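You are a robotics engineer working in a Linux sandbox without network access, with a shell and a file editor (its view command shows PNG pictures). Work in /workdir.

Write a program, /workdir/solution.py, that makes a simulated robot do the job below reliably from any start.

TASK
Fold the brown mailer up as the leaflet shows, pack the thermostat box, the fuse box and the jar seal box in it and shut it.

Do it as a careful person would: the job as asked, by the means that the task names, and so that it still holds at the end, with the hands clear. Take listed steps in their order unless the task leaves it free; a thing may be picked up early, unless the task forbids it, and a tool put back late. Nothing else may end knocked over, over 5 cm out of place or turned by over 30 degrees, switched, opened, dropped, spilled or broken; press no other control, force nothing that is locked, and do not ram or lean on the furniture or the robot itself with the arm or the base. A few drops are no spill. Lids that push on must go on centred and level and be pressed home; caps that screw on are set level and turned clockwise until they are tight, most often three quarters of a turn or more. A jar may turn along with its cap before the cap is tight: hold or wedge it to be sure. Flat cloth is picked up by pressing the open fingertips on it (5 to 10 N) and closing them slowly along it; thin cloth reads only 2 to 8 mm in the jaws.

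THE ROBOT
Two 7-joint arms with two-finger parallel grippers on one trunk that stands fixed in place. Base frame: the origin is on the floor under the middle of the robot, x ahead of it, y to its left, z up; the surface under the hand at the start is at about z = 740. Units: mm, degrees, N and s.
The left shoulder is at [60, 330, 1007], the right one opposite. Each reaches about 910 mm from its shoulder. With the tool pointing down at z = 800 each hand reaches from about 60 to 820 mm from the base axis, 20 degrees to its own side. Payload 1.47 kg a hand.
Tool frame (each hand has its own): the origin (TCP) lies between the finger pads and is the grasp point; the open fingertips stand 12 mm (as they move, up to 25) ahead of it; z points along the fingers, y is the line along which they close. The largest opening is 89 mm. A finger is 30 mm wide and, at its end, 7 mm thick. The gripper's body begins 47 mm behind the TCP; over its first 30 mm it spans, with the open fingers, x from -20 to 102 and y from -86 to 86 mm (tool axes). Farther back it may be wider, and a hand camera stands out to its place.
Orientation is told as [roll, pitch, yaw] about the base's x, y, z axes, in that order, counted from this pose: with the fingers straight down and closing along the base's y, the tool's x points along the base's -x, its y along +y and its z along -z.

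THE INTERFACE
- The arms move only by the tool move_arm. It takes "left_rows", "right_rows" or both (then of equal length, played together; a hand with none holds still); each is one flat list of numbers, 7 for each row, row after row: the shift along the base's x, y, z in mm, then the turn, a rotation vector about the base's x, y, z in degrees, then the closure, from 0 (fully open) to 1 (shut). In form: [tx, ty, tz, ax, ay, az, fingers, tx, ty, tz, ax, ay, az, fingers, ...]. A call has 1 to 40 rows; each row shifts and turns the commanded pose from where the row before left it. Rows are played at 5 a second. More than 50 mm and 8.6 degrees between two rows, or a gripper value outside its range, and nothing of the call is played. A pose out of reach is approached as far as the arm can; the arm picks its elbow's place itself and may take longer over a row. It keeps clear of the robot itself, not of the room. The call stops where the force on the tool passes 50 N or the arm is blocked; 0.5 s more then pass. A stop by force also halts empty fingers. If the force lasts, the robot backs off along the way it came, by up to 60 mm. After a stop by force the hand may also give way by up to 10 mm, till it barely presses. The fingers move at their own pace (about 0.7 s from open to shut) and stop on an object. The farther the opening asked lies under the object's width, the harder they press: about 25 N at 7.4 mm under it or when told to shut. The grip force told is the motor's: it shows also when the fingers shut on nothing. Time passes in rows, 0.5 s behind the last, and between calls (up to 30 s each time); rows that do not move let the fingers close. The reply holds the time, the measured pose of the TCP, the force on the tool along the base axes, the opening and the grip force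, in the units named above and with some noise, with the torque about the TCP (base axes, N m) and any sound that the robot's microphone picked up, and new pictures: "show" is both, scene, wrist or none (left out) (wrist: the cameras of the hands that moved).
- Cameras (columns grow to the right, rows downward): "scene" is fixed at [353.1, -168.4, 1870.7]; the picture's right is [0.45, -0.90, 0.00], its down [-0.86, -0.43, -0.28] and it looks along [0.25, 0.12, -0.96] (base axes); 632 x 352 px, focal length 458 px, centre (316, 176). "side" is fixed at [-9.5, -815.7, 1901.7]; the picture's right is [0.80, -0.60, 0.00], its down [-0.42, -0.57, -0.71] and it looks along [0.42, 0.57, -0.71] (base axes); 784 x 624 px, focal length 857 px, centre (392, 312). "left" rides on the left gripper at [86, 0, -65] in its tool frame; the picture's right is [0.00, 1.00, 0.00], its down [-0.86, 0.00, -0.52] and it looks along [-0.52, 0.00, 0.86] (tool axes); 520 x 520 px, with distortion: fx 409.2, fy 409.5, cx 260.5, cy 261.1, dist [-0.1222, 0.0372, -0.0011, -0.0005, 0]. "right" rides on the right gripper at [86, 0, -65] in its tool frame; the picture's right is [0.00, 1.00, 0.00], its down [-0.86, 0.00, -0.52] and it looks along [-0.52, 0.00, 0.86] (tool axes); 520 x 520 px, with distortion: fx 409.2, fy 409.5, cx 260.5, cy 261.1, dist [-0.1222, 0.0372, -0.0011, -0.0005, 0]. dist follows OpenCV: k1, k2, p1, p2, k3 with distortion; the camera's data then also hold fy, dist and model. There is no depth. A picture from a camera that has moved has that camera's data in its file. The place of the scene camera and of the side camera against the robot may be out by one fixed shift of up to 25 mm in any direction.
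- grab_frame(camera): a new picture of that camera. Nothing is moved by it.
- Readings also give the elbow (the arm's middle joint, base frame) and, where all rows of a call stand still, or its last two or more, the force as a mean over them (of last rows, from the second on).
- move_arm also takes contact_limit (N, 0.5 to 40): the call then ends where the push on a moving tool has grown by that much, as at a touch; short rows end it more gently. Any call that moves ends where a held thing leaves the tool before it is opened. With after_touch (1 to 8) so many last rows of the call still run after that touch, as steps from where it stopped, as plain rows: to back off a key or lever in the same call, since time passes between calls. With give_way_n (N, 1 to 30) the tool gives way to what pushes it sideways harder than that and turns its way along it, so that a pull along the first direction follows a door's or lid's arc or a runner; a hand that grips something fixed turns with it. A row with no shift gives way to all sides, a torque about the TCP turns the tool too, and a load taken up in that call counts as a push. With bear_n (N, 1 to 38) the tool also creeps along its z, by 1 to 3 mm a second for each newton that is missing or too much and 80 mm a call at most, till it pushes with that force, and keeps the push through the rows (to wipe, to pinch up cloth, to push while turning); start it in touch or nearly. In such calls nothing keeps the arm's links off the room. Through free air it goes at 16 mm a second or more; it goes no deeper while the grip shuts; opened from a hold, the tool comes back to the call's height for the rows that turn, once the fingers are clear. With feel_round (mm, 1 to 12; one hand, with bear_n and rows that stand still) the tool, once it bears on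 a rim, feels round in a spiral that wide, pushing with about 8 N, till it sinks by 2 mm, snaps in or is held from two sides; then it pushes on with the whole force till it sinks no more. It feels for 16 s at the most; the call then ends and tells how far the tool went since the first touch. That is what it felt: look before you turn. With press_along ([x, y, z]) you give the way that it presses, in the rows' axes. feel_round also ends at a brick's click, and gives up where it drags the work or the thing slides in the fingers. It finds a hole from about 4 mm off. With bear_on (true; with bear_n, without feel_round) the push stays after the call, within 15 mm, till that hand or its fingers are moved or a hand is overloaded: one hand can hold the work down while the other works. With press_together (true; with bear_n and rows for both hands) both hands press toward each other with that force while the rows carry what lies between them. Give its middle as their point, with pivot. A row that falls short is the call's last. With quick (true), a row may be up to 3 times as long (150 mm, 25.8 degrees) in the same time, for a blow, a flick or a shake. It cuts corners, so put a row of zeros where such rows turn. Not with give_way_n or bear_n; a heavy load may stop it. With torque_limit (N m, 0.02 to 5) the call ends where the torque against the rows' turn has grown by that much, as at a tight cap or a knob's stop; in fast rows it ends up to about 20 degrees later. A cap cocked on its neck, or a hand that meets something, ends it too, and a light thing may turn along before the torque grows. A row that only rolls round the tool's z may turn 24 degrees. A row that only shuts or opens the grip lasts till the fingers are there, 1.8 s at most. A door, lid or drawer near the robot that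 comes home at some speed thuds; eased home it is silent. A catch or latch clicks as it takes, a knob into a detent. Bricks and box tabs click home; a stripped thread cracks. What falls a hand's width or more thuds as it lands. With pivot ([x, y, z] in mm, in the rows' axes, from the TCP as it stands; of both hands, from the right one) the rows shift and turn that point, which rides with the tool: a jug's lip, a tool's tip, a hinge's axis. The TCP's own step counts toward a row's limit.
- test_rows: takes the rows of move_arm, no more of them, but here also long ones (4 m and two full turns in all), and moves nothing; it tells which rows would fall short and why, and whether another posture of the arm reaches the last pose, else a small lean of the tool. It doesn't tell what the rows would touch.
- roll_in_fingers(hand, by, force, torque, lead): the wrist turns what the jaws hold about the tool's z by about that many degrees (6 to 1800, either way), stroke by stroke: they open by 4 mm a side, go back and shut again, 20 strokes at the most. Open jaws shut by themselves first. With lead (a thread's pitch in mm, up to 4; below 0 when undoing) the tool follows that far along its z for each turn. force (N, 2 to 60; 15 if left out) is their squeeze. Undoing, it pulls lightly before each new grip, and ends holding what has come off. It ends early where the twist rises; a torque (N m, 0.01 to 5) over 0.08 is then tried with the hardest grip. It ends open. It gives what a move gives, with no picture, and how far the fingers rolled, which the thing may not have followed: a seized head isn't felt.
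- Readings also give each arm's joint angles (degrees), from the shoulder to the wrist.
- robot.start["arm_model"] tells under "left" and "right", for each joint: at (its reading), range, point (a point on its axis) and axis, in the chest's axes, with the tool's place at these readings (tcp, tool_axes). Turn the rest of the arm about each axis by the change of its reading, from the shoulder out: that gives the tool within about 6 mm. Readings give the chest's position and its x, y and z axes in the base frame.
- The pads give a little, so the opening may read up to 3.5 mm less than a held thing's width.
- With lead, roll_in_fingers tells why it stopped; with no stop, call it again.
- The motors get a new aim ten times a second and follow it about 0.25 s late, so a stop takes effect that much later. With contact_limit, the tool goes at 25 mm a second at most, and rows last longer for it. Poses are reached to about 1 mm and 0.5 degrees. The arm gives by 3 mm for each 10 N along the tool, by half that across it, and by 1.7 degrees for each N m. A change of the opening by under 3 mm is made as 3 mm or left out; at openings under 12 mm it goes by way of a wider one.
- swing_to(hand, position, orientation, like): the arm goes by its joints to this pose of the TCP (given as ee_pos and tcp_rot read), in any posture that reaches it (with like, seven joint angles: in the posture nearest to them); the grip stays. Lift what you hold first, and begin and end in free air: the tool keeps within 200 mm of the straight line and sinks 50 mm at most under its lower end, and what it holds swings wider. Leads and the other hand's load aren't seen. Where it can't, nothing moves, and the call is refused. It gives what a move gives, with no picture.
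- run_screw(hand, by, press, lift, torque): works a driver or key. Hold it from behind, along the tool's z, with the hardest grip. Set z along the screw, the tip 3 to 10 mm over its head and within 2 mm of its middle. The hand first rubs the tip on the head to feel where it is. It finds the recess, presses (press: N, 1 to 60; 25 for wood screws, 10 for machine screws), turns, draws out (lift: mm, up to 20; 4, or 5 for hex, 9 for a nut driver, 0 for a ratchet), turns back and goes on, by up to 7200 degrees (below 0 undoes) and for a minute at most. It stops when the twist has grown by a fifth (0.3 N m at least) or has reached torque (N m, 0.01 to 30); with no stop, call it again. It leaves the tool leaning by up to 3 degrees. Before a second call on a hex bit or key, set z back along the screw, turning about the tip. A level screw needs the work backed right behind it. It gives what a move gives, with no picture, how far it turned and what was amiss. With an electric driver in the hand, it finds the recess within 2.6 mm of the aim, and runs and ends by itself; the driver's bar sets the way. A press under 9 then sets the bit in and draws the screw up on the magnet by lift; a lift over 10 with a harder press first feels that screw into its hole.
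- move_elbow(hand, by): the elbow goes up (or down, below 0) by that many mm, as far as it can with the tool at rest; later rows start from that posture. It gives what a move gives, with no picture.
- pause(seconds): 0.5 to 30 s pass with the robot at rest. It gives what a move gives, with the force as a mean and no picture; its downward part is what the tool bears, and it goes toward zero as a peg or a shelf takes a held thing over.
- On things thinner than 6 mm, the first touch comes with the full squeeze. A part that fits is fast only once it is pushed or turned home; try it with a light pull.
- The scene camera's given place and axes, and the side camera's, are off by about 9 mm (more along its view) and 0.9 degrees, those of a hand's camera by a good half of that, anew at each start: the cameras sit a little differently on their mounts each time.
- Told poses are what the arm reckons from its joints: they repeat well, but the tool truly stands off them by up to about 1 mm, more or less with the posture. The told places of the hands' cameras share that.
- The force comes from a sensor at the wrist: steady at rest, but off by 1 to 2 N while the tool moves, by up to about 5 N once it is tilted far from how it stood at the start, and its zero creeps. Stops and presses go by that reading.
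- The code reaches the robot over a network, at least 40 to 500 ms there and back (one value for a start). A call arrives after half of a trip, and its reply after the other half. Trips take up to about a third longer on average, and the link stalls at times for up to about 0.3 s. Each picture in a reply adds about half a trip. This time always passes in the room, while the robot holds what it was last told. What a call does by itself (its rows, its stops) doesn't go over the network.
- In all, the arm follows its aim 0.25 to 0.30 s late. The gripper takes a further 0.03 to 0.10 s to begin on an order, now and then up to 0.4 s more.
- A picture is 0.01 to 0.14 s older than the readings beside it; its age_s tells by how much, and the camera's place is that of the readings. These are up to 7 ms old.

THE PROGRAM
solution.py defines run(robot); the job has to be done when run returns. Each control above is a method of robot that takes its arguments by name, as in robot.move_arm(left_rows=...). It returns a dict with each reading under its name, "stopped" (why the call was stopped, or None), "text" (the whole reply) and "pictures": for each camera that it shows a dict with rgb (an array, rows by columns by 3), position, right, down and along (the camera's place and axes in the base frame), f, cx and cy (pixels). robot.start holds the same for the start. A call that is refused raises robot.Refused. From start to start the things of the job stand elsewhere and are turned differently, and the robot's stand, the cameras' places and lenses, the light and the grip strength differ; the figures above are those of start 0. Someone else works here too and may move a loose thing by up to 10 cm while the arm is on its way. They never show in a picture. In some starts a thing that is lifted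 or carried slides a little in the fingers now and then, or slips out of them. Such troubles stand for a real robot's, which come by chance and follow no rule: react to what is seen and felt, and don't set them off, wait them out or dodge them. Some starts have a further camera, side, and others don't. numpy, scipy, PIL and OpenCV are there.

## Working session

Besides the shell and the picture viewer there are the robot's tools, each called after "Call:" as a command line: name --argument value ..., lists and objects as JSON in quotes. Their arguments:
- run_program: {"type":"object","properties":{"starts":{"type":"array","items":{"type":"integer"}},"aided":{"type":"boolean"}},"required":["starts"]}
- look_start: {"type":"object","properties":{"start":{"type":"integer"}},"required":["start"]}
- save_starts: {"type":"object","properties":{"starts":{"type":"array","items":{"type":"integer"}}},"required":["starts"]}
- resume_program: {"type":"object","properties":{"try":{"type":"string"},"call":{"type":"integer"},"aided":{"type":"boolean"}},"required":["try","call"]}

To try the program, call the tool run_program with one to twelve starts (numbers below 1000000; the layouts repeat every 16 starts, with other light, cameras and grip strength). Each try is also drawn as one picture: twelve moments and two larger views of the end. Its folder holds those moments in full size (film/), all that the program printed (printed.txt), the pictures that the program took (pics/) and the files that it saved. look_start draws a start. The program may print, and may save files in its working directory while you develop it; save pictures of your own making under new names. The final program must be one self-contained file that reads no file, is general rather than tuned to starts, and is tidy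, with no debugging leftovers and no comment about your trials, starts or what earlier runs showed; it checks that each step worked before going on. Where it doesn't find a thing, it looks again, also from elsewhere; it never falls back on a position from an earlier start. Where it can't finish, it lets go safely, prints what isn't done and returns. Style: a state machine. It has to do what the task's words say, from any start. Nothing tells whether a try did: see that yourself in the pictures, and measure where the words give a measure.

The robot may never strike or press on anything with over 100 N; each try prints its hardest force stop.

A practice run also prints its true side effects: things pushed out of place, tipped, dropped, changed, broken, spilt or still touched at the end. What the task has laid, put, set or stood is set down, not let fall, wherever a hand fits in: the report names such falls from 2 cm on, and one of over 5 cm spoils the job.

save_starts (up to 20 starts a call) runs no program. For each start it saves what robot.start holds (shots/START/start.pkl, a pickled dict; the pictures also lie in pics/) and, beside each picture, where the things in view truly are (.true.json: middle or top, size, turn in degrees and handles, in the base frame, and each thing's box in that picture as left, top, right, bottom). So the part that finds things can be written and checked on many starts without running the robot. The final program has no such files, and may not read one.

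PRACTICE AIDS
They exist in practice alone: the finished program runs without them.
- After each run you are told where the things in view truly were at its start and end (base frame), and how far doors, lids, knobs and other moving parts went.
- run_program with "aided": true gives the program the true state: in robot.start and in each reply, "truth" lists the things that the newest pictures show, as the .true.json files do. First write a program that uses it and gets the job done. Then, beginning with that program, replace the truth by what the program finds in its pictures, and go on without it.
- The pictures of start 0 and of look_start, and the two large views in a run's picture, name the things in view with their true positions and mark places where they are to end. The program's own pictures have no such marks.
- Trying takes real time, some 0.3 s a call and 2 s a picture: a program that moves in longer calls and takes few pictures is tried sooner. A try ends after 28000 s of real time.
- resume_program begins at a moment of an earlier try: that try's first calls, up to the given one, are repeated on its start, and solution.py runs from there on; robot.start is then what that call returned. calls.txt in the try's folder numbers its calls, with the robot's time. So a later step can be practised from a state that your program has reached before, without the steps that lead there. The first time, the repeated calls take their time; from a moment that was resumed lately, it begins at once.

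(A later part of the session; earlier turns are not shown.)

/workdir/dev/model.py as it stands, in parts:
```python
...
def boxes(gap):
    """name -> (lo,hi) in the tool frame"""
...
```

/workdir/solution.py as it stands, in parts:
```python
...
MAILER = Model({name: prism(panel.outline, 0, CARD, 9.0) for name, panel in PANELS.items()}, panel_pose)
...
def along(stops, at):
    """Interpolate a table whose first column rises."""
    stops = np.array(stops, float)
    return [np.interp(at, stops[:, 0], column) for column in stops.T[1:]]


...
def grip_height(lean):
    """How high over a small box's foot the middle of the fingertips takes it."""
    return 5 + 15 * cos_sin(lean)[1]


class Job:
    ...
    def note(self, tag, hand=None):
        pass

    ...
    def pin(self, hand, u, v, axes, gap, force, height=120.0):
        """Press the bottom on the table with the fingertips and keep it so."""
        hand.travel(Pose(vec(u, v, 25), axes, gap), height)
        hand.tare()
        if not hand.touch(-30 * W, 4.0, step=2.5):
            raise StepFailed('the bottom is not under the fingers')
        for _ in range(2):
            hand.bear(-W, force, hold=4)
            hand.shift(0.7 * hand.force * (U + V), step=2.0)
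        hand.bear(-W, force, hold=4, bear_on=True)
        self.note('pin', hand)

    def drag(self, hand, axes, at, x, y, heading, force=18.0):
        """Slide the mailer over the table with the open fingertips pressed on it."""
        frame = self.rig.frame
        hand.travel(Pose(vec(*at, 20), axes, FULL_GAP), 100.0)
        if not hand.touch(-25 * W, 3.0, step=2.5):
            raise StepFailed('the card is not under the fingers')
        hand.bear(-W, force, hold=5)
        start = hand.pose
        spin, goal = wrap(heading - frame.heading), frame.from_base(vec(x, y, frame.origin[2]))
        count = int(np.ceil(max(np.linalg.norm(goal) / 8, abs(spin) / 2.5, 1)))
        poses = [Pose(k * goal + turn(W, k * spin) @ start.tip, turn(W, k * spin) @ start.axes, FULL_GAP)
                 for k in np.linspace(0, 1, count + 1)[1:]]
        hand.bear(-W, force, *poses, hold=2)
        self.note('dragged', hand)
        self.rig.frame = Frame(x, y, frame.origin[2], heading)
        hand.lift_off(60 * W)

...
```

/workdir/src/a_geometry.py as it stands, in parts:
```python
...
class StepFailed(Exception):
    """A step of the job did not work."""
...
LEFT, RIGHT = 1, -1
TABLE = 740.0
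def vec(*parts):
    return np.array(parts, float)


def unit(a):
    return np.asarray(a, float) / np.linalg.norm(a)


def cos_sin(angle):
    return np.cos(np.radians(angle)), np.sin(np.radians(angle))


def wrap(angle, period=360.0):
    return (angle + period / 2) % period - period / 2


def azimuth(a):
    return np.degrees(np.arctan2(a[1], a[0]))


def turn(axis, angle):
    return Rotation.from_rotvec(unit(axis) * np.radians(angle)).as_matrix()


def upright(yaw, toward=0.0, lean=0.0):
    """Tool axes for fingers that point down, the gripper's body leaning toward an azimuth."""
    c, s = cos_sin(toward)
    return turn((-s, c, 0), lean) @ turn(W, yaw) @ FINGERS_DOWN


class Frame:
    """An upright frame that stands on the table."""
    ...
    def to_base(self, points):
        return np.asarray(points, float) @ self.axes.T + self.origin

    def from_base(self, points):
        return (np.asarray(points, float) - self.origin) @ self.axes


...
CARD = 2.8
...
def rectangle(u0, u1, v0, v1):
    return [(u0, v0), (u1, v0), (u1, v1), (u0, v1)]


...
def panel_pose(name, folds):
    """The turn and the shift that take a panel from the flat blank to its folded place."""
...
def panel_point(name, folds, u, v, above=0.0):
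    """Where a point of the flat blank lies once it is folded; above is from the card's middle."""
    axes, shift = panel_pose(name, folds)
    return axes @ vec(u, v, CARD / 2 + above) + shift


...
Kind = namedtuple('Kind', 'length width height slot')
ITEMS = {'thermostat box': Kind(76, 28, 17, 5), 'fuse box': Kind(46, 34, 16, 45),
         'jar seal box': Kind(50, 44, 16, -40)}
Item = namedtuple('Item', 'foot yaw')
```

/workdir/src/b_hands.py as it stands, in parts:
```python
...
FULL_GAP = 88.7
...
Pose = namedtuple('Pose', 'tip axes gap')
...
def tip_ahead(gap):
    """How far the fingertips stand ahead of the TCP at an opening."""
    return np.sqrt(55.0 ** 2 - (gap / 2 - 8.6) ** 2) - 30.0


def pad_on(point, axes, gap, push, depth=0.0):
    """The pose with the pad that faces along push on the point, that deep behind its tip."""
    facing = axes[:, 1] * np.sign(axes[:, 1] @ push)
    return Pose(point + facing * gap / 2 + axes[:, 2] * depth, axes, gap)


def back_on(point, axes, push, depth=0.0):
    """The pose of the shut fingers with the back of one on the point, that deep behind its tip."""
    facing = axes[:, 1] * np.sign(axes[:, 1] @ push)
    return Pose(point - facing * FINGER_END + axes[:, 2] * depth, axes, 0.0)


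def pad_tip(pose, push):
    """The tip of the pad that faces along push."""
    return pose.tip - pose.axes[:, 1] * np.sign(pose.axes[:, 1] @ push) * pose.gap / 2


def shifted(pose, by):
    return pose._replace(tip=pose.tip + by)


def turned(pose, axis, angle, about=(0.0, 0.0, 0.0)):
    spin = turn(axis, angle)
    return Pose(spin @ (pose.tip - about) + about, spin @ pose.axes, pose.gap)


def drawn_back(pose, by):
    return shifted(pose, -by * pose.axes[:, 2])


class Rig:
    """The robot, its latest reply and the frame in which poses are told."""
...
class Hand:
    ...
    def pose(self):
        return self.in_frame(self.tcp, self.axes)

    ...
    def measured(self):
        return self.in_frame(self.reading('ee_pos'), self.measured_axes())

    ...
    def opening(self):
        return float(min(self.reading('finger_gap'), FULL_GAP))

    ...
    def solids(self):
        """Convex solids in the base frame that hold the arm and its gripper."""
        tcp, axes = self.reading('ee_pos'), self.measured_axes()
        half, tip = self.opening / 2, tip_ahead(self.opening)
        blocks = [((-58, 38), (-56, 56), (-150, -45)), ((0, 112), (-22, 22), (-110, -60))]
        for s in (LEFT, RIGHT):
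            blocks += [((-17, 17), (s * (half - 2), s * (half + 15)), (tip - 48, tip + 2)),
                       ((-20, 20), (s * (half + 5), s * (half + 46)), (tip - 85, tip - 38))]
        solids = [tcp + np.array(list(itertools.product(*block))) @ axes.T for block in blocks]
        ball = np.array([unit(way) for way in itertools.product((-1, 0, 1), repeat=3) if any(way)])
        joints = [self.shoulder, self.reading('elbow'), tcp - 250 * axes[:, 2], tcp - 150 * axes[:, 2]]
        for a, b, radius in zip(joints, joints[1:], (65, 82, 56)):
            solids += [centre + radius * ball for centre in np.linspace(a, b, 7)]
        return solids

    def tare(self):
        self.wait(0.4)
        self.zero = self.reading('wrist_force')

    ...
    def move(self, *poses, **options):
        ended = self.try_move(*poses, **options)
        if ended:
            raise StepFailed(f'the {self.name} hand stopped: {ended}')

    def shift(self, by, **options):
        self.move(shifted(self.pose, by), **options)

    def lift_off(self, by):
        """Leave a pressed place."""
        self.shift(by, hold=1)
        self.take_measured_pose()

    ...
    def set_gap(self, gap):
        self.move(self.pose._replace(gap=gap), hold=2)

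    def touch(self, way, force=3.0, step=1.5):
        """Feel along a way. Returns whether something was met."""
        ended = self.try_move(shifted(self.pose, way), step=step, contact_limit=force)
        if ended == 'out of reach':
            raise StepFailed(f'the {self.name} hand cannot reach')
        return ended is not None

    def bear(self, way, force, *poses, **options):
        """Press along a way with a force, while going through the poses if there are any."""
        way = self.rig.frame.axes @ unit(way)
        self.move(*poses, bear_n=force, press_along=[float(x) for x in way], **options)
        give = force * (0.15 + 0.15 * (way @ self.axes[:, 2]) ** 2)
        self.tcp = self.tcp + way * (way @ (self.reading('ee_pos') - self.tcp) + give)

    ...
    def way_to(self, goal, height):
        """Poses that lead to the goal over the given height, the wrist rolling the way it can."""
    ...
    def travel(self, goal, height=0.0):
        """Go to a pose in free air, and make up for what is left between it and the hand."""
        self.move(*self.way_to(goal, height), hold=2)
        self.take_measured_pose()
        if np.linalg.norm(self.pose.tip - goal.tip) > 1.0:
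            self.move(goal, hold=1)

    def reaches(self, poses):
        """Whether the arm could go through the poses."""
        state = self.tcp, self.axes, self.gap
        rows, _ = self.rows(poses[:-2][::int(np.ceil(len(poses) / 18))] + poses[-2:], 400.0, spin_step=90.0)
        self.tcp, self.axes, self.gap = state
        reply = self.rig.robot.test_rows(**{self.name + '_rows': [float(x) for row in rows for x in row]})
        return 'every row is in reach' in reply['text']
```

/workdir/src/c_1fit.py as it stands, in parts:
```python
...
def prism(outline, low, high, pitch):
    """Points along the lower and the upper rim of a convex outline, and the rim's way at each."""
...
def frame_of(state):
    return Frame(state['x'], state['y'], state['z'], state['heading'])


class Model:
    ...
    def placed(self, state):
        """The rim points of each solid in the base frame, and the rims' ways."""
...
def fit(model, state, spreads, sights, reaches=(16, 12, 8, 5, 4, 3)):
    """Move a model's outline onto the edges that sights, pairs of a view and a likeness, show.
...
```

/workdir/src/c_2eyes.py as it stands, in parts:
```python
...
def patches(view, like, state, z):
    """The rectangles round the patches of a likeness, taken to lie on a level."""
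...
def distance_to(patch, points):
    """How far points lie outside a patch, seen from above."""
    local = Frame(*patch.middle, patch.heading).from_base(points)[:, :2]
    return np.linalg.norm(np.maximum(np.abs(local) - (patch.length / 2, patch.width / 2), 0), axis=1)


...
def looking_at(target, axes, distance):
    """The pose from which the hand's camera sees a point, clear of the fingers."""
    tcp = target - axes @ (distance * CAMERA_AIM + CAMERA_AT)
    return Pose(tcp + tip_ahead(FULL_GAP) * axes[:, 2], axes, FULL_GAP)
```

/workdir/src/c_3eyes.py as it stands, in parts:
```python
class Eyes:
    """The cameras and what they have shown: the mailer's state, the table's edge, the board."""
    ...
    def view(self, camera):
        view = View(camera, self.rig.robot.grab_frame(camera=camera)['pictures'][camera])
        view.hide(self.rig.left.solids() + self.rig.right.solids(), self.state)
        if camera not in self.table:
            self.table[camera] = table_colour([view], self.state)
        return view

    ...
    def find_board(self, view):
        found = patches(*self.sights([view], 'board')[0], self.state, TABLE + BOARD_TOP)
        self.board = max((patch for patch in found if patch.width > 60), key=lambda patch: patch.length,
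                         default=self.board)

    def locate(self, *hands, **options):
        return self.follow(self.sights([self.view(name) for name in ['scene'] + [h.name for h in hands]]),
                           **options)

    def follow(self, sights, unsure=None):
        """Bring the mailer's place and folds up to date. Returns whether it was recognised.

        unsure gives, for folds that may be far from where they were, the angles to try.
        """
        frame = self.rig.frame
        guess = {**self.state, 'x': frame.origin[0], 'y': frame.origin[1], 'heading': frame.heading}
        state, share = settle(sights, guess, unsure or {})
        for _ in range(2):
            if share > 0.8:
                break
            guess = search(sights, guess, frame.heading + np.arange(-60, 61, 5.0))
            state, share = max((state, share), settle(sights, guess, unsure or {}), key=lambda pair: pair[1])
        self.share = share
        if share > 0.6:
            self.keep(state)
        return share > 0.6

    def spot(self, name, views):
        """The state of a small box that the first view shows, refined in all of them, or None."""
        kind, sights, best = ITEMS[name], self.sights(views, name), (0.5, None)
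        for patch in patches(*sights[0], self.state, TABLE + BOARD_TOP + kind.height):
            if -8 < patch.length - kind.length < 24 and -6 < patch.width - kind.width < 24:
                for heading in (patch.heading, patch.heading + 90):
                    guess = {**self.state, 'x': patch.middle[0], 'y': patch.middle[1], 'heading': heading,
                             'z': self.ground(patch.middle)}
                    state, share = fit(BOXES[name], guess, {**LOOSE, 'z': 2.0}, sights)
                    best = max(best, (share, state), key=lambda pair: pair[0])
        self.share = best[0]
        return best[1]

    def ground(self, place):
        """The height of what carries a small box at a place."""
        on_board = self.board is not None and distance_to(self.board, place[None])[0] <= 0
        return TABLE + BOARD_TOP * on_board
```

```bash
cd /workdir; grep -hE "^(holds|pinched|wall held|tuck held|gripped|squeezed|pressed|down|wing squeezed|tuck squeezed|back [0-9]|front [0-9])" runs/03[4-9]*/printed.txt runs/04[0-7]*/printed.txt | cut -c1-130 | head -70; cat runs/037*/printed.txt | cut -c1-150 | head -24
```

```text
front 144 t=52 r tip [-13.7 -23.   30. ] F [-5.  -1.   8.2] gap 0.0 
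front 149 t=54 r tip [-11.5 -22.6  27.2] F [-7.5 -2.1 10.4] gap 0.0 
front 153 t=56 r tip [ -9.8 -22.6  24.9] F [-8.6 -2.4 12.4] gap 0.0 
holds t=69 r tip [-50.7 -29.2  31.5] F [2.5 1.4 0.2] gap 3.0 
holds t=71 r tip [-48.9 -29.3  31.5] F [ 2.4  2.4 -0.1] gap 3.0 
pinched t=91 l tip [131.6  88.3  11.1] F [-0.6 -3.6  0. ] gap 3.0 
back 151 t=110 l tip [-13.2  91.7  53. ] F [-1.9  1.9 15.2] gap 3.0 
back 153 t=113 l tip [-15.   91.5  50.6] F [-1.8  1.7 14.9] gap 3.0 
pinched t=93 l tip [132.   88.2  10.3] F [-0.7 -4.4  0.4] gap 2.7 
back 148 t=114 l tip [-20.9  92.2  50.6] F [-0.9  2.3 19.7] gap 3.0 
back 154 t=116 l tip [-24.2  92.2  46.2] F [-4.1  4.  23.8] gap 3.0 
holds t=139 l tip [-51.7  30.4  30.4] F [ 0.3 -0.8  0.1] gap 2.7 
holds t=141 l tip [-49.6  30.7  31.7] F [ 0.3 -0.9  0.2] gap 2.7 
holds t=196 r tip [-52.1 -30.   30.5] F [-0.1 -0.2 -0.2] gap 2.7 
holds t=197 r tip [-50.3 -30.6  31. ] F [-0.1 -0.2  0.4] gap 2.7 
back 155 t=119 l tip [-16.2  81.4  43.3] F [ 1.5  0.8 20.8] gap 3.0 
back 160 t=122 l tip [-18.   81.7  39.1] F [ 7.  -2.7 14.8] gap 3.0 
back 165 t=124 l tip [-22.5  81.7  35.2] F [ 6.5 -2.7 12.9] gap 3.0 
holds t=146 l tip [-51.8  29.8  31.2] F [ 0.3 -0.9  0.2] gap 2.7 
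holds t=148 l tip [-50.   30.2  31.2] F [ 0.3 -0.7  0.2] gap 2.7 
holds t=203 r tip [-51.3 -31.2  31.1] F [-0.2 -0.3 -0.4] gap 2.7 
holds t=204 r tip [-49.4 -31.   31.2] F [-0.1  0.2 -0.2] gap 2.7 
squeezed t=267 l tip [-1.  90.1 28.3] F [-1.8  1.5  5. ] gap 9.1 
holds t=301 l tip [-50.5  29.7  31.4] F [ 0.4 -0.8  0.4] gap 2.7 
holds t=303 l tip [-50.5  29.7  31.4] F [ 0.3 -0.7  0.3] gap 2.7 
squeezed t=331 r tip [ -2.2 -90.4  28. ] F [-1.3 -2.   0.7] gap 9.5 
pressed t=343 r tip [ -2.4 -84.9  62.4] F [-4.  -0.4 18. ] gap 0.0 ['heard: click']
gripped t=369 r tip [ -65.4 -332.7   17.6] F [-0.1 -0.3 -0.3] gap 43.3 
down t=391 r tip [  3.4 -41.6  11.2] F [ 0.2  0.1 -0.2] gap 43.3 
gripped t=417 r tip [ -19.5 -397.5   18.1] F [ 0.2 -0.1 -0.3] gap 33.4 
down t=440 r tip [ 2.6 47.6 15.3] F [-0.1  0.1 -0.1] gap 33.4 
gripped t=466 r tip [  26.1 -463.3   17.6] F [ 0.1  0.2 -0.2] gap 27.7 
down t=488 r tip [ 3.5  5.  10.3] F [0.1 0.2 0.7] gap 27.7 
tuck held t=514 r tip [ 62.2 -56.1 178.7] F [ 0.1 -0.  -0.2] gap 2.7 
wing squeezed t=534 l tip [ 50.5  59.9 107.6] F [ 2.3  2.3 -0.9] gap 30.4 
tuck held t=560 l tip [ 41.7  55.5 173.5] F [ 3.4 -2.6  3.5] gap 3.0 
wall held t=506 l tip [-5.5 90.1 45.3] F [-0.3 -1.   0.6] gap 9.5 
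tuck held t=525 r tip [ 60.8 -56.5 178.9] F [ 0.1 -0.2 -0.2] gap 2.7 
wing squeezed t=560 r tip [ 50.8 -57.1 113. ] F [ 0.3  0.1 -0.2] gap 11.0 
wall held t=575 r tip [ -5.8 -90.1  44.8] F [-0.  -0.6  0. ] gap 9.5 
wing squeezed t=600 l tip [ 50.   57.4 113.1] F [ 3.  -2.6  0.8] gap 11.0 
pressed 6 t=639 l tip [-21.   -0.7  65.6] F [-1.1  0.8  5.2] gap 0.0 
pressed 14 t=642 l tip [-21.   -0.8  64.6] F [-3.4  2.  13.2] gap 0.0 
pressed 24 t=644 l tip [-19.8  -1.1  63.2] F [-7.2  5.1 23.1] gap 0.0 
tuck squeezed t=622 l tip [ 51.1   1.1 127.7] F [ 0.3 -0.4  0.3] gap 15.6 
pressed 6 t=643 l tip [-21.1   1.6  59.9] F [-0.4 -0.3  3.1] gap 0.0 
pressed 14 t=646 l tip [-19.9   0.8  57.7] F [-3.7  2.3 14.4] gap 0.0 
pressed 24 t=648 l tip [-19.7   0.7  57.5] F [-7.7  4.5 23.7] gap 0.0 
   TRUTH [[550.0, 215.0, 741.0] h21.0 t0] B=148 F=85 eLB=-27 eLF=-16 wL=-41 LID=-8 eRF=-16 wR=1
back 155 t=119 l tip [-16.2  81.4  43.3] F [ 1.5  0.8 20.8] gap 3.0 
   TRUTH [[551.0, 214.0, 741.0] h21.0 t0] B=152 F=85 eLB=-38 eLF=-16 wL=-41 LID=-12 eRF=-16 wR=1
back 160 t=122 l tip [-18.   81.7  39.1] F [ 7.  -2.7 14.8] gap 3.0 
   TRUTH [[551.0, 214.0, 741.0] h21.0 t0] B=157 F=85 eLB=-57 eLF=-16 wL=-41 LID=-18 eRF=-16 wR=1
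back 165 t=124 l tip [-22.5  81.7  35.2] F [ 6.5 -2.7 12.9] gap 3.0 
   TRUTH [[548.0, 214.0, 741.0] h21.0 t0] B=160 F=85 eLB=-72 eLF=-16 wL=-41 LID=-24 eRF=-16 wR=1
   TRUTH [[553.0, 227.0, 742.0] h26.0 t0] B=90 F=85 eLB=-35 eLF=-16 wL=1 LID=-7 eRF=-16
   TRUTH [[555.0, 227.0, 741.0] h28.0 t0] B=90 eLB=-35 eLF=-16 wL=-8 LID=-7 eRF=-16 RT=0
   TRUTH [[555.0, 227.0, 741.0] h28.0 t0] B=90 eLB=-35 eLF=-16 wL=-8 LID=-7 eRF=-16 RT=0
   TRUTH [[555.0, 227.0, 741.0] h28.0 t0] B=90 eLB=-35 eLF=-16 wL=-8 LID=-7 eRF=-16 RT=0
   TRUTH [[555.0, 227.0, 741.0] h28.0 t0] B=90 eLB=-35 eLF=-16 wL=-8 LID=-7 eRF=-16 RT=0
```

```bash
cd /workdir; cp -r src src_ok2; cat > src/d_job.py <<'EOF'


# ---------------------------------------------------------------------------------- shared moves

def along(stops, at):
    """Interpolate a table whose first column rises."""
    stops = np.array(stops, float)
    return [np.interp(at, stops[:, 0], column) for column in stops.T[1:]]


def require(condition, complaint):
    if not condition:
        raise StepFailed(complaint)


BLANK_RIM = np.vstack(MAILER.placed({'x': 0, 'y': 0, 'z': 0, 'heading': 0})[0])
TRAY_RIM = prism(rectangle(-52, 52, -96, 96), 0, 0, 10.0)[0]


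class Moves:
    """What all steps need: to look, to hold the mailer and to slide it over the table."""

    def __init__(self, robot):
        self.rig = Rig(robot)
        self.left, self.right = self.rig.left, self.rig.right
        self.eyes = Eyes(self.rig)
        self.holding = {}

    def other(self, hand):
        return self.right if hand is self.left else self.left

    def park(self, hand):
        frame = self.rig.frame
        tip = frame.from_base(vec(330, hand.side * 520, TABLE + 250))
        hand.travel(Pose(tip, frame.axes.T @ upright(180 + 90 * hand.side), FULL_GAP), 230)

    def look(self, *hands, unsure=None):
        """Look at the mailer from its sides with these hands, and from farther off if need be."""
        for distance, lean in ((400, 65), (500, 40)):
            for hand in hands:
                axes = upright(hand.side * 90, hand.side * 90, lean)
                hand.travel(looking_at(vec(25, 0, 50), axes, distance), 130)
            if self.eyes.locate(*hands, unsure=unsure):
                return
        raise StepFailed('the mailer was not recognised')

    def approach(self, hand, pose, height):
        """Go to a pose near the mailer, and go after it if it has been moved meanwhile."""
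        for _ in range(3):
            hand.travel(pose, height)
            require(self.eyes.locate(hand), 'the mailer is not where it was')
            if np.linalg.norm(hand.pose.tip - pose.tip) < 6:
                return hand.move(pose)
            hand.move(drawn_back(hand.pose, 50))
            self.look(hand)
        raise StepFailed('the mailer keeps moving')

    def pinch(self, hand, pose, layers=1):
        """Shut the fingers at a pose, and make sure that they hold so many layers of card."""
        hand.move(pose._replace(gap=0.0), step=4, hold=3)
        self.note('pinch', hand)  # DEV
        require(abs(hand.opening - 3.1 * layers) < 0.9 + 0.9 * layers,
                f'the {hand.name} hand has not got the card')

    def release(self, hand, gap=36.0, by=45.0):
        hand.move(hand.pose._replace(gap=gap), hold=1)
        hand.move(drawn_back(hand.pose, by))

    def let_go(self, hand):
        """Let go of the wall that a hand holds, if any, and make room on its side."""
        wall = self.holding.pop(hand, None)
        if wall:
            self.release(hand)
            hand.shift(vec(-40, hand.side * 140, 40))

    def hold_front_wall(self, hand):
        """Pinch the front wall from the front and set it upright."""
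        def grip(fold, gap=0.0):
            axes = turn(W, -hand.side * 22) @ upright(180 + 90 * hand.side, 180, 90)
            return Pose(panel_point('front', {'front': fold}, -79, hand.side * 30),
                        panel_pose('front', {'front': fold})[0] @ axes, gap)

        if self.holding.get(hand) == 'front':
            return
        fold = np.clip(self.eyes.fold('front'), 70, 90)
        self.approach(hand, drawn_back(grip(fold, 46.0), 55), 85)
        hand.move(grip(fold, 46.0), step=12)
        self.pinch(hand, grip(fold))
        hand.move(*[grip(angle) for angle in np.linspace(fold, 89, 4)[1:]], hold=1)
        self.holding[hand] = 'front'
        self.eyes.state['front'] = 88.0

    def hold_side_wall(self, hand):
        if self.holding.get(hand) == 'side':
            return
        self.let_go(hand)
        grip = Pose(vec(-6, hand.side * 89.6, 45), upright(180, 180, 40), 36.0)
        self.approach(hand, drawn_back(grip, 60), 0)
        hand.move(grip, step=12)
        self.pinch(hand, grip, 3)
        self.holding[hand] = 'side'

    def hand_over(self, hand):
        """Have this hand, and it alone, hold the front wall."""
        self.let_go(self.other(hand))
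        self.hold_front_wall(hand)

    def clear_place(self, x, y, heading, rim, margin):
        """The first place from this one leftward at which a rim keeps off the board."""
        board = self.eyes.board
        while board and distance_to(board, Frame(x, y, TABLE, heading).to_base(rim)).min() < margin:
            y += 5
        return x, y, heading

    def edge_place(self):
        """Where the front wall stands out over the table's edge."""
        return self.clear_place(self.eyes.edge + 67, 200, 12, BLANK_RIM, 15)

    def folding_place(self, heading):
        return self.clear_place(max(555, self.eyes.edge + 80), 205, heading, BLANK_RIM, 32)

    def packing_place(self):
        return self.clear_place(max(570, self.eyes.edge + 62), 115, 3, TRAY_RIM, 28)

    def way_of_mailer(self, hand, x, y, heading, step):
        """The poses of a hand that takes the mailer along to a place."""
        frame = self.rig.frame
        spin, goal = wrap(heading - frame.heading), frame.from_base(vec(x, y, TABLE))
        count = int(np.ceil(max(np.linalg.norm(goal) / step, 3.5 * abs(spin) / step, 1)))
        return [shifted(turned(hand.pose, W, k * spin), k * goal) for k in np.linspace(0, 1, count + 1)[1:]]

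    def lies_at(self, x, y, heading):
        frame = self.rig.frame
        return np.hypot(*(frame.origin[:2] - (x, y))) < 7 and abs(wrap(frame.heading - heading)) < 3

    def carry(self, hand, x, y, heading):
        """Slide the mailer over the table by the wall that the hand holds."""
        if not self.lies_at(x, y, heading):
            hand.move(*self.way_of_mailer(hand, x, y, heading, 12), hold=1)
            self.rig.frame = Frame(x, y, TABLE, heading)
        require(hand.opening > 1.2, f'the wall has slipped out of the {hand.name} hand')

    def drag(self, hand, x, y, heading):
        """Slide the flat blank with the open fingertips pressed on it, first clear of the board."""
        self.approach(hand, Pose(vec(15, 145, 25), upright(180), FULL_GAP), 100)
        require(hand.touch(-30 * W, 3.0, step=2.5), 'the card is not under the fingers')
        hand.bear(-W, 18.0, hold=5)
        frame = self.rig.frame
        for place in ((frame.origin[0], max(y, frame.origin[1]), frame.heading), (x, y, heading)):
            if not self.lies_at(*place):
                hand.bear(-W, 18.0, *self.way_of_mailer(hand, *place, 8), hold=2)
                self.rig.frame = Frame(*place[:2], TABLE, place[2])
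        hand.lift_off(60 * W)

    def pin(self, hand):
        """Press the bottom on the table with the shut fingertips and keep it so."""
        self.approach(hand, Pose(vec(22, 35, 25), upright(180, 90, 30), 0.0), 60)
        hand.tare()
        require(hand.touch(-30 * W, 4.0, step=2.5), 'the bottom is not under the fingers')
        for _ in range(2):
            hand.bear(-W, 22.0, hold=4)
            hand.shift(0.7 * hand.force * (U + V), step=2.0)
        hand.bear(-W, 22.0, hold=4, bear_on=True)
        self.note('pin', hand)  # DEV
EOF
```

```text
(no output)
```

```bash
cd /workdir; cat > src/e_fold.py <<'EOF'


# ---------------------------------------------------------------------------------- the tray

UPRIGHT = 72.0
ANY_FOLD = np.arange(0, 101, 5.0)

# The back wall's fold, with the lid's and the wing's that keep the hand clear of the rest.
BACK_ARC = [(0, 0, 42), (30, 2, 35), (60, 2, 22), (90, -5, 5), (112, -14, -8), (130, -6, -22),
            (142, -8, -34), (153, -14, -42)]

# Where the inner finger's tip goes to roll a side wall in: v, w, lean, opening.
ROLL_IN = [(196, 11, 50, 0), (188, 47, 50, 0), (166, 76, 50, 0), (139, 93, 50, 0), (112, 102, 50, 0),
           (86, 102, 50, 0), (70, 96, 45, 0), (63, 90, 33, 58), (54, 76, 26, 58), (50, 62, 24, 56),
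           (51, 49, 19, 47), (57, 38, 10, 39), (66, 29, 2, 30), (77, 23, 0, 19)]


class Folding(Moves):
    """Set the tray up. Card springs back, so each crease is bent well past where it is to stay."""

    def crease_front_wall(self, hand):
        """Get under the front wall beyond the table's edge and push it over with shut fingers."""
        def push(angle):
            reach = 58.7 if angle < 50 else np.interp(angle, [50, 90], [49.7, 46.0])
            point = panel_point('front', {'front': angle}, -49 - reach, -25, -CARD / 2)
            return back_on(point, upright(90, 180, 40), U, 9 if angle < 50 else 0)

        below = shifted(push(0), -10 * W)
        hand.travel(shifted(below, vec(-25, 0, 50)), 120)
        hand.move(shifted(below, -25 * U), below, step=8)
        hand.tare()
        hand.move(*[push(angle) for angle in np.arange(0, 151, 5.0)], hold=2)
        for _ in range(8):
            u, _, w = hand.measured.tip
            missing = azimuth((u + 49, w - CARD / 2)) - 30.5
            self.note(f'front {153 - missing:.0f}', hand)  # DEV
            if missing < 2 or np.linalg.norm(hand.force) > 30:
                break
            hand.shift(vec(0.45, 0, -0.9) * min(missing, 5), step=1.5, hold=2)
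        hand.move(*[push(angle) for angle in np.arange(140, 59, -10.0)])
        hand.shift(vec(-15, 0, 60))
        self.eyes.state['front'] = 86.0

    def scoop_wing(self, hand, holder):
        """Get a finger under the left wing, raise it and pinch it."""
        wing, lying = ('wing', LEFT), self.eyes.fold('back') < 12
        axes, shift = panel_pose('lid', {} if lying else self.eyes.state)
        tool = panel_pose(wing, {wing: 42})[0] @ upright(180, 90, 90)

        def at(point, gap=50.0):
            return pad_on(axes @ point + shift, axes @ tool, gap, axes @ -V)

        level = holder.pose
        hand.travel(at(vec(132, 146, 25 if lying else 0)), 100)
        if lying:
            holder.move(turned(level, U, 8, vec(0, -93, 0)), step=3, hold=1)
        hand.move(*[at(vec(132, v, 8 if lying else -4)) for v in (140, 104)], step=6)
        if lying:
            holder.move(level, step=3)
        under = panel_point(wing, {wing: 42}, 132, 95, -CARD / 2)
        hand.move(at(under), at(under, 14.0), step=4)
        self.pinch(hand, at(panel_point(wing, {wing: 42}, 132, 95), 0.0))

    def crease_back_wall(self, hand, holder):
        """Lead the back wall over by the lid's wing, and press it down toward the bottom."""
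        def grip(wall):
            lid, flap = along(BACK_ARC, wall)
            folds = {'back': wall, 'lid': lid, ('wing', LEFT): flap}
            axes = panel_pose(('wing', LEFT), folds)[0] @ upright(180, 90, 90)
            return Pose(panel_point(('wing', LEFT), folds, 132, 95), axes, 0.0)

        def arc(first, last, off=0.0):
            return [shifted(grip(wall), off) for wall in np.linspace(first, last, int(abs(last - first) / 4) + 2)[1:]]

        def wall_fold():
            tip, axes, _ = hand.measured
            hinge = tip + axes @ vec(-24.5, 0.8 * hand.force @ axes[:, 1], 14)
            return 180 - np.degrees(np.arcsin(min((hinge[2] - CARD / 2) / 58.5, 1)))

        hand.tare()
        self.scoop_wing(hand, holder)
        hand.move(*arc(self.eyes.fold('back'), 100), shifted(grip(108), vec(-8, 0, 2)), hold=1)
        require(hand.opening > 1.2, 'the wing has slipped out of the fingers')
        hand.bear(-W, 10.0, hold=5)
        self.let_go(holder)
        holder.shift(-50 * U)
        hand.move(*arc(112, 152, vec(-10, 0, -6)), hold=2)
        for _ in range(8):
            self.note(f'back {wall_fold():.0f}', hand)  # DEV
            if wall_fold() > 162 or np.linalg.norm(hand.force) > 32:
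                break
            hand.shift(vec(-2, 0, -5) if wall_fold() < 147 else vec(-4, 0, -3), step=1.5, hold=2)
        self.note('back pressed', hand, True)  # DEV
        slid = (hand.measured.tip - grip(160).tip) * (U + V)
        hand.move(*arc(152, 90, slid), hold=1)
        self.release(hand, 40.0, 70.0)
        self.rig.frame = Frame(*self.rig.frame.to_base(slid), self.rig.frame.heading)
        self.eyes.state.update({'back': 88.0, 'lid': -7.0, ('wing', LEFT): -6.0, ('back ear', LEFT): -30.0})

    def fold_ear(self, hand, end):
        """Sweep an ear round its hinge with one finger and squeeze it to its wall."""
        way = 1 if end == 'back' else -1
        out = hand.side * (112 if end == 'back' else 90)
        axes = upright(out, out, 58)

        def at(inward, outward, gap=50.0):
            corner = vec(way * (49 - inward), hand.side * (90 + outward), 0)
            tip = pad_on(corner - 15 * axes[:, 0], axes, gap, way * U).tip
            return Pose(vec(*tip[:2], 20), axes, gap)

        first = -52 if end == 'back' else -42
        hand.travel(at(first, 64), 20 if hand.pose.tip[2] < 40 else 90)
        hand.move(at(first, 27), step=15)
        hand.move(at(-14, 27), at(6, 21), at(17, 11), at(21, 0), at(21, -24), step=7)
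        hand.move(at(11, -24, 20.0 if end == 'back' else 13.0), step=4, hold=3)
        hand.move(at(21, -24), step=6, hold=1)
        hand.move(at(21, 8), at(10, 64), step=15)
        self.eyes.state[end + ' ear', hand.side] = 85.0

    def fold_side_wall(self, hand, holder):
        """Raise a side wall, roll its inner half in over the ears and press it home."""
        side = hand.side

        def at(v, w, lean, gap):
            axes = turn(U, -side * lean) @ upright(180, 180, 20)
            return drawn_back(pad_on(vec(0, side * v, w), axes, gap, side * V), 5)

        level, first = holder.pose, at(*ROLL_IN[0])
        hand.travel(shifted(first, vec(0, side * 40, 25)), 110)
        holder.move(turned(level, U, side * 10, vec(0, -side * 94, 0)), step=3, hold=1)
        hand.move(shifted(first, side * 30 * V), first, step=8)
        holder.move(level, step=3)
        hand.move(*[at(*key) for key in ROLL_IN[1:]], step=6, hold=1)
        self.pinch(hand, at(89.5, 23, 0, 0), 3)
        self.release(hand, 30.0, 55.0)
        hand.move(Pose(vec(-4, side * 86, 76), upright(180, 180, 20), 0.0), hold=2)
        hand.tare()
        require(hand.touch(-20 * W, 3.0), 'the side wall does not stand')
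        hand.bear(-W, 18.0, hold=6)
        self.note('pressed', hand)  # DEV
        hand.lift_off(40 * W)
        self.eyes.state.update({(part, side): 90.0 for part in ('outer', 'top', 'inner', 'front ear', 'back ear')})
EOF
rm src/e_pack.py src/f_lid.py; cat src_ok2/e_pack.py | head -3 >/dev/null; sed -n 1,200p runs/041*/printed.txt | cut -c1-150 | grep -v TRUTH | head -30
```

```text
{'stopped': None, 'text': 'every row is in reach', 'every row is in reach': '', 'truth': [{'name': 'brown mailer', 'centre': [579.0, 116.0, 742.0], 's
gripped t=369 r tip [ -65.4 -332.7   17.6] F [-0.1 -0.3 -0.3] gap 43.3 
jar seal box 12
over t=385 r tip [  3.4 -42.1  78.7] F [-0.3 -0.3 -0.5] gap 43.3 
   ITEM jar seal box [  3.2 -42.3  83. ] 0.0 0
True
down t=391 r tip [  3.4 -41.6  11.2] F [ 0.2  0.1 -0.2] gap 43.3 
   ITEM jar seal box [  3.7 -40.3  11. ] -1.0 0
{'stopped': None, 'text': 'every row is in reach', 'every row is in reach': '', 'truth': [{'name': 'brown mailer', 'centre': [579.0, 113.0, 742.0], 's
   ITEM jar seal box [  3.7 -40.3  11. ] -1.0 0
gripped t=417 r tip [ -19.5 -397.5   18.1] F [ 0.2 -0.1 -0.3] gap 33.4 
fuse box 12
over t=433 r tip [ 2.2 47.  78.7] F [-0.1  0.  -0.2] gap 33.4 
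   ITEM fuse box [ 3.  49.9 82. ] 0.0 0
   ITEM jar seal box [  3.7 -40.3  11. ] -1.0 0
True
down t=440 r tip [ 2.6 47.6 15.3] F [-0.1  0.1 -0.1] gap 33.4 
   ITEM fuse box [ 2.8 49.  11. ] 0.0 0
   ITEM jar seal box [  2.7 -40.1  11. ] -1.0 0
{'stopped': None, 'text': 'every row is in reach', 'every row is in reach': '', 'truth': [{'name': 'brown mailer', 'centre': [579.0, 115.0, 742.0], 's
   ITEM fuse box [ 2.8 49.  11. ] 0.0 0
   ITEM jar seal box [  2.7 -40.1  11. ] -1.0 0
gripped t=466 r tip [  26.1 -463.3   17.6] F [ 0.1  0.2 -0.2] gap 27.7 
thermostat box 12
over t=482 r tip [ 3.   5.2 78.3] F [ 0.1  0.1 -0.2] gap 27.7 
   ITEM thermostat box [ 2.5  5.5 80. ] 0.0 0
   ITEM fuse box [ 2.8 49.  11. ] 0.0 0
   ITEM jar seal box [  2.7 -40.1  11. ] -1.0 0
True
down t=488 r tip [ 3.5  5.  10.3] F [0.1 0.2 0.7] gap 27.7 
```

```bash
cd /workdir; python3 - <<'EOF'
p='/workdir/src/b_hands.py'; s=open(p).read()
a=s.index("        half, tip = self.opening / 2"); b=s.index("        ball = np.array([unit(way)")
s=s[:a]+"""        solids = [tcp + np.array(list(itertools.product(*block))) @ axes.T for block in gripper_blocks(self.opening)]
"""+s[b:]
s=s.replace('''def pad_on(''','''def gripper_blocks(gap):
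    """The ranges along the tool's axes of blocks that hold body, camera, fingers and their links."""
    half, tip = gap / 2, tip_ahead(gap)
    blocks = [((-58, 38), (-56, 56), (-150, -45)), ((0, 112), (-22, 22), (-110, -60))]
    for s in (LEFT, RIGHT):
        blocks += [((-17, 17), (s * (half - 2), s * (half + 15)), (tip - 48, tip + 2)),
                   ((-20, 20), (s * (half + 5), s * (half + 46)), (tip - 85, tip - 38))]
    return np.sort(blocks, axis=2)


def meets(pose, points):
    """Whether the gripper at a pose would touch any of the points."""
    local = (points - pose.tip) @ pose.axes + vec(0, 0, tip_ahead(pose.gap))
    return any(((local > block[:, 0] - 3) & (local < block[:, 1] + 3)).all(1).any()
               for block in gripper_blocks(pose.gap))


def pad_on(''',1)
a=s.index("def pad_tip("); b=s.index("def shifted(")
s=s[:a]+s[b:]
open(p,'w').write(s)
p='/workdir/src/a_geometry.py'; s=open(p).read()
s=s.replace("Kind(46, 34, 16, 45)","Kind(46, 34, 16, 46)").replace("Kind(50, 44, 16, -40)","Kind(50, 44, 16, -41)").replace("Item = namedtuple('Item', 'foot yaw')\n","")
open(p,'w').write(s)
EOF
cat > src/f_pack.py <<'EOF'


# ---------------------------------------------------------------------------------- packing

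def grip_height(lean):
    """How high over a small box's foot the middle of the fingertips takes it."""
    return 5 + 15 * cos_sin(lean)[1]


class Packing(Moves):
    """Bring the small boxes into the tray with the right hand."""

    def foot(self, box):
        return self.rig.frame.from_base(frame_of(box).origin)

    def view_from_above(self, place):
        """The right hand's view of a place, taken from over the mailer's height."""
        toward = azimuth(self.rig.frame.from_base(self.right.shoulder) - place)
        self.right.travel(looking_at(place, upright(toward, toward, 32), 390), 240)
        return self.eyes.view('right')

    def find_box(self, name):
        """Look for a small box from above, then with the scene camera, then along its way."""
        board = self.eyes.board.middle if self.eyes.board else vec(650, -170, TABLE)
        box = self.eyes.spot(name, self.view_from_above(self.rig.frame.from_base(board)))
        if not box:
            self.park(self.right)
            scene = self.eyes.view('scene')
            self.eyes.find_board(scene)
            box = self.eyes.spot(name, scene)
            for place in [self.foot(box)] if box else [vec(0, -240, 0), vec(0, 0, 0)]:
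                box = self.eyes.spot(name, self.view_from_above(place))
                if box:
                    break
        require(box, f'the {name} was not found')
        return box

    def in_tray(self, box):
        u, v, _ = self.foot(box)
        return abs(u) < 47 and abs(v) < 85

    def plan_grip(self, name, box):
        """A grip that the arm reaches, across the box or else by its ends, with its lean."""
        hand, kind, foot = self.right, ITEMS[name], self.foot(box)
        mailer = self.rig.frame.from_base(np.vstack(MAILER.placed(self.eyes.state)[0]))
        outward = azimuth(foot - self.rig.frame.from_base(hand.shoulder))
        for across, ways in ((True, [(0, 12), (0, 18), (180, 10), (0, 25)]),
                             (False, [(0, 12), (0, 24), (0, 32), (0, 38), (180, 10)])):
            yaw = outward + wrap(box['heading'] - self.rig.frame.heading + 90 * (not across) - outward, 180)
            gap = min((kind.width if across else kind.length) + 22, FULL_GAP)
            for spin, lean in ways:
                grip = Pose(foot + grip_height(lean) * W, upright(yaw + spin, yaw + spin + 180, lean), gap)
                above = shifted(grip, 60 * W)
                if not meets(grip, mailer) and not meets(above, mailer) and hand.reaches(hand.way_to(above, 90) + [grip]):
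                    return grip, lean, across
        raise StepFailed(f'the {name} is out of reach')

    def pick(self, name, box):
        """Take a small box. Returns the grip's lean and whether it is across the box."""
        hand, kind = self.right, ITEMS[name]
        for _ in range(3):
            grip, lean, across = self.plan_grip(name, box)
            hand.travel(shifted(grip, 60 * W), 240)
            seen = self.eyes.refine(name, box, self.eyes.view('right'))
            if seen and np.linalg.norm(self.foot(seen) - self.foot(box)) < 7:
                break
            box = self.find_box(name)
        else:
            raise StepFailed(f'the {name} keeps moving')
        grip, width = shifted(grip, (self.foot(seen) - self.foot(box)) * (U + V)), kind.width if across else kind.length
        hand.tare()
        hand.move(shifted(grip, 60 * W), shifted(grip, 22 * W))
        hand.move(grip, step=4, contact_limit=5.0)
        hand.move(grip._replace(gap=width - 5), hold=3)
        self.note('gripped', hand)  # DEV
        require(abs(hand.opening - width) < 3.5, f'the {name} is not in the fingers')
        hand.holds = width
        hand.shift(32 * W, step=10)
        return lean, across

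    def set_down(self, at):
        """Lower what the right hand holds until it rests, there or higher up, and let go."""
        hand = self.right
        hand.tare()
        hand.move(shifted(at, 22 * W), step=12, contact_limit=6.0) if hand.pose.tip[2] < 0 else None
        landed = hand.touch(at.tip - 5 * W - hand.pose.tip, 3.0, step=2.5)
        self.note('down', hand)  # DEV
        require(landed and abs(hand.opening - hand.holds) < 3.5, 'the small box was not set down')
        width, hand.holds = hand.holds, 0
        hand.set_gap(width + 5)
        hand.lift_off(80 * W)

    def bring_nearer(self, lean):
        """Put the held box down where it can be taken across: beside the tray, clear of the rest."""
        hand, board = self.right, self.eyes.board
        others = [frame_of(box).origin for box in self.boxes.values()]
        spots = Frame(*board.middle, board.heading).to_base([(k, 0, 0) for k in np.arange(-90, 91, 10.0)])
        free = [spot for spot in spots if all(np.linalg.norm(spot - other) > 70 for other in others)]
        spot = min(free, key=lambda place: np.linalg.norm(place - hand.shoulder))
        at = hand.pose._replace(tip=self.rig.frame.from_base(spot) + grip_height(lean) * W)
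        hand.travel(shifted(at, 32 * W))
        self.set_down(at)

    def put_in(self, name, lean):
        """Carry the held box low over the table, lift it over the side wall and set it down."""
        hand = self.right
        aside = vec(-30, -255, max(hand.pose.tip[2], 50))
        hand.move(hand.pose._replace(tip=aside), step=30)
        hand.travel(Pose(aside, upright(0, 180, lean), hand.gap))
        require(self.eyes.locate(self.left), 'the mailer is not where it was')
        at = Pose(vec(3, ITEMS[name].slot, CARD + grip_height(lean)), upright(0, 180, lean), hand.gap)
        over = shifted(at, 72 * W)
        hand.move(at._replace(tip=vec(-20, -160, aside[2])), over._replace(tip=vec(-10, -140, over.tip[2])),
                  over, step=30, hold=1)
        self.note('over', hand, True)  # DEV
        self.set_down(at)
EOF
sed -i '/hand.move(shifted(at, 22 \* W), step=12, contact_limit=6.0) if/d' src/f_pack.py
python3 - <<'EOF'
p='/workdir/src/c_3eyes.py'; s=open(p).read()
a=s.index("    def spot("); b=s.index("    def ground(")
s=s[:a]+'''    def spot(self, name, view):
        """The state of a small box in a view, or None."""
        kind, sights, fits = ITEMS[name], self.sights([view], name), []
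        for patch in patches(*sights[0], self.state, TABLE + BOARD_TOP + kind.height):
            if -10 < patch.length - kind.length < 24 and -6 < patch.width - kind.width < 24:
                for heading in (patch.heading, patch.heading + 90):
                    guess = {**self.state, 'x': patch.middle[0], 'y': patch.middle[1],
                             'z': self.ground(patch.middle), 'heading': heading}
                    fits.append(fit(BOXES[name], guess, {**LOOSE, 'z': 0.5}, sights))
        box, share = max(fits, key=lambda pair: pair[1], default=(None, 0.0))
        self.share = share  # DEV
        return box if share > 0.45 else None

    def refine(self, name, box, view):
        """The state of a small box in a view if it is still about where it was, or None."""
        box, share = fit(BOXES[name], box, LOOSE, self.sights([view], name), (24, 16, 12, 8, 5, 4))
        self.share = share  # DEV
        return box if share > 0.4 else None

'''+s[b:]
s=s.replace("        self.share = share\n","        self.share = share  # DEV\n")
open(p,'w').write(s)
EOF
cat runs/047*/printed.txt | cut -c1-190
```

```text
   ITEM thermostat box [ 4.3  5.8 11. ] 0.0 0
   ITEM fuse box [ 3.6 48.9 11. ] 0.0 0
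   ITEM jar seal box [  3.8 -41.3  11. ] 0.0 0
   TRUTH [[579.0, 114.0, 741.0] h3.0 t0] B=90 F=90 LI=86 wL=89 LO=90 LT=93 LID=-6 eRF=89 RT=93 TK=66
tuck squeezed t=622 l tip [ 51.1   1.1 127.7] F [ 0.3 -0.4  0.3] gap 15.6 
   TRUTH [[582.0, 115.0, 742.0] h3.0 t0] wL=89 LID=-5 wR=88 TK=154
wedge t=625 l tip [ 44.5   0.8 140.6] F [ 0.3 -0.5  2.3] gap 30.4 
   TRUTH [[586.0, 114.0, 741.0] h3.0 t0] wL=89 LID=-2 wR=88 TK=116
56 t=630 l tip [-16.5   0.6  90.2] F [ 0.1 -1.7  4.2] gap 35.7 
   TRUTH [[580.0, 114.0, 741.0] h3.0 t0] wL=89 LID=52 wR=88 TK=117
66 t=632 l tip [-18.3   0.4  76.8] F [-0.7 -0.8  4.1] gap 39.5 
   TRUTH [[583.0, 114.0, 741.0] h3.0 t0] wL=89 LID=64 wR=88 TK=112
let go t=635 l tip [-32.6   1.2  83.6] F [0.  0.2 3.4] gap 63.8 
   TRUTH [[580.0, 114.0, 741.0] h3.0 t0] LID=64 wR=88 TK=106
88 t=638 l tip [-37.2   1.1  65.1] F [ 0.2 -0.1  3.9] gap 64.2 
   TRUTH [[580.0, 114.0, 741.0] h3.0 t0] LID=84 wR=89 TK=96
pressed 6 t=643 l tip [-21.1   1.6  59.9] F [-0.4 -0.3  3.1] gap 0.0 
   TRUTH [[572.0, 113.0, 741.0] h1.0 t0] LID=90 wR=89 TK=90
pressed 14 t=646 l tip [-19.9   0.8  57.7] F [-3.7  2.3 14.4] gap 0.0 
   TRUTH [[573.0, 112.0, 741.0] h1.0 t0] LID=92 wR=89 TK=88
pressed 24 t=648 l tip [-19.7   0.7  57.5] F [-7.7  4.5 23.7] gap 0.0 
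   TRUTH [[573.0, 112.0, 741.0] h1.0 t0] LID=92 wR=89 TK=88
   TRUTH [[573.0, 112.0, 741.0] h1.0 t0] LID=91 wR=89 TK=88
   TRUTH [[573.0, 112.0, 741.0] h1.0 t0] LID=91 wR=89 TK=88
```

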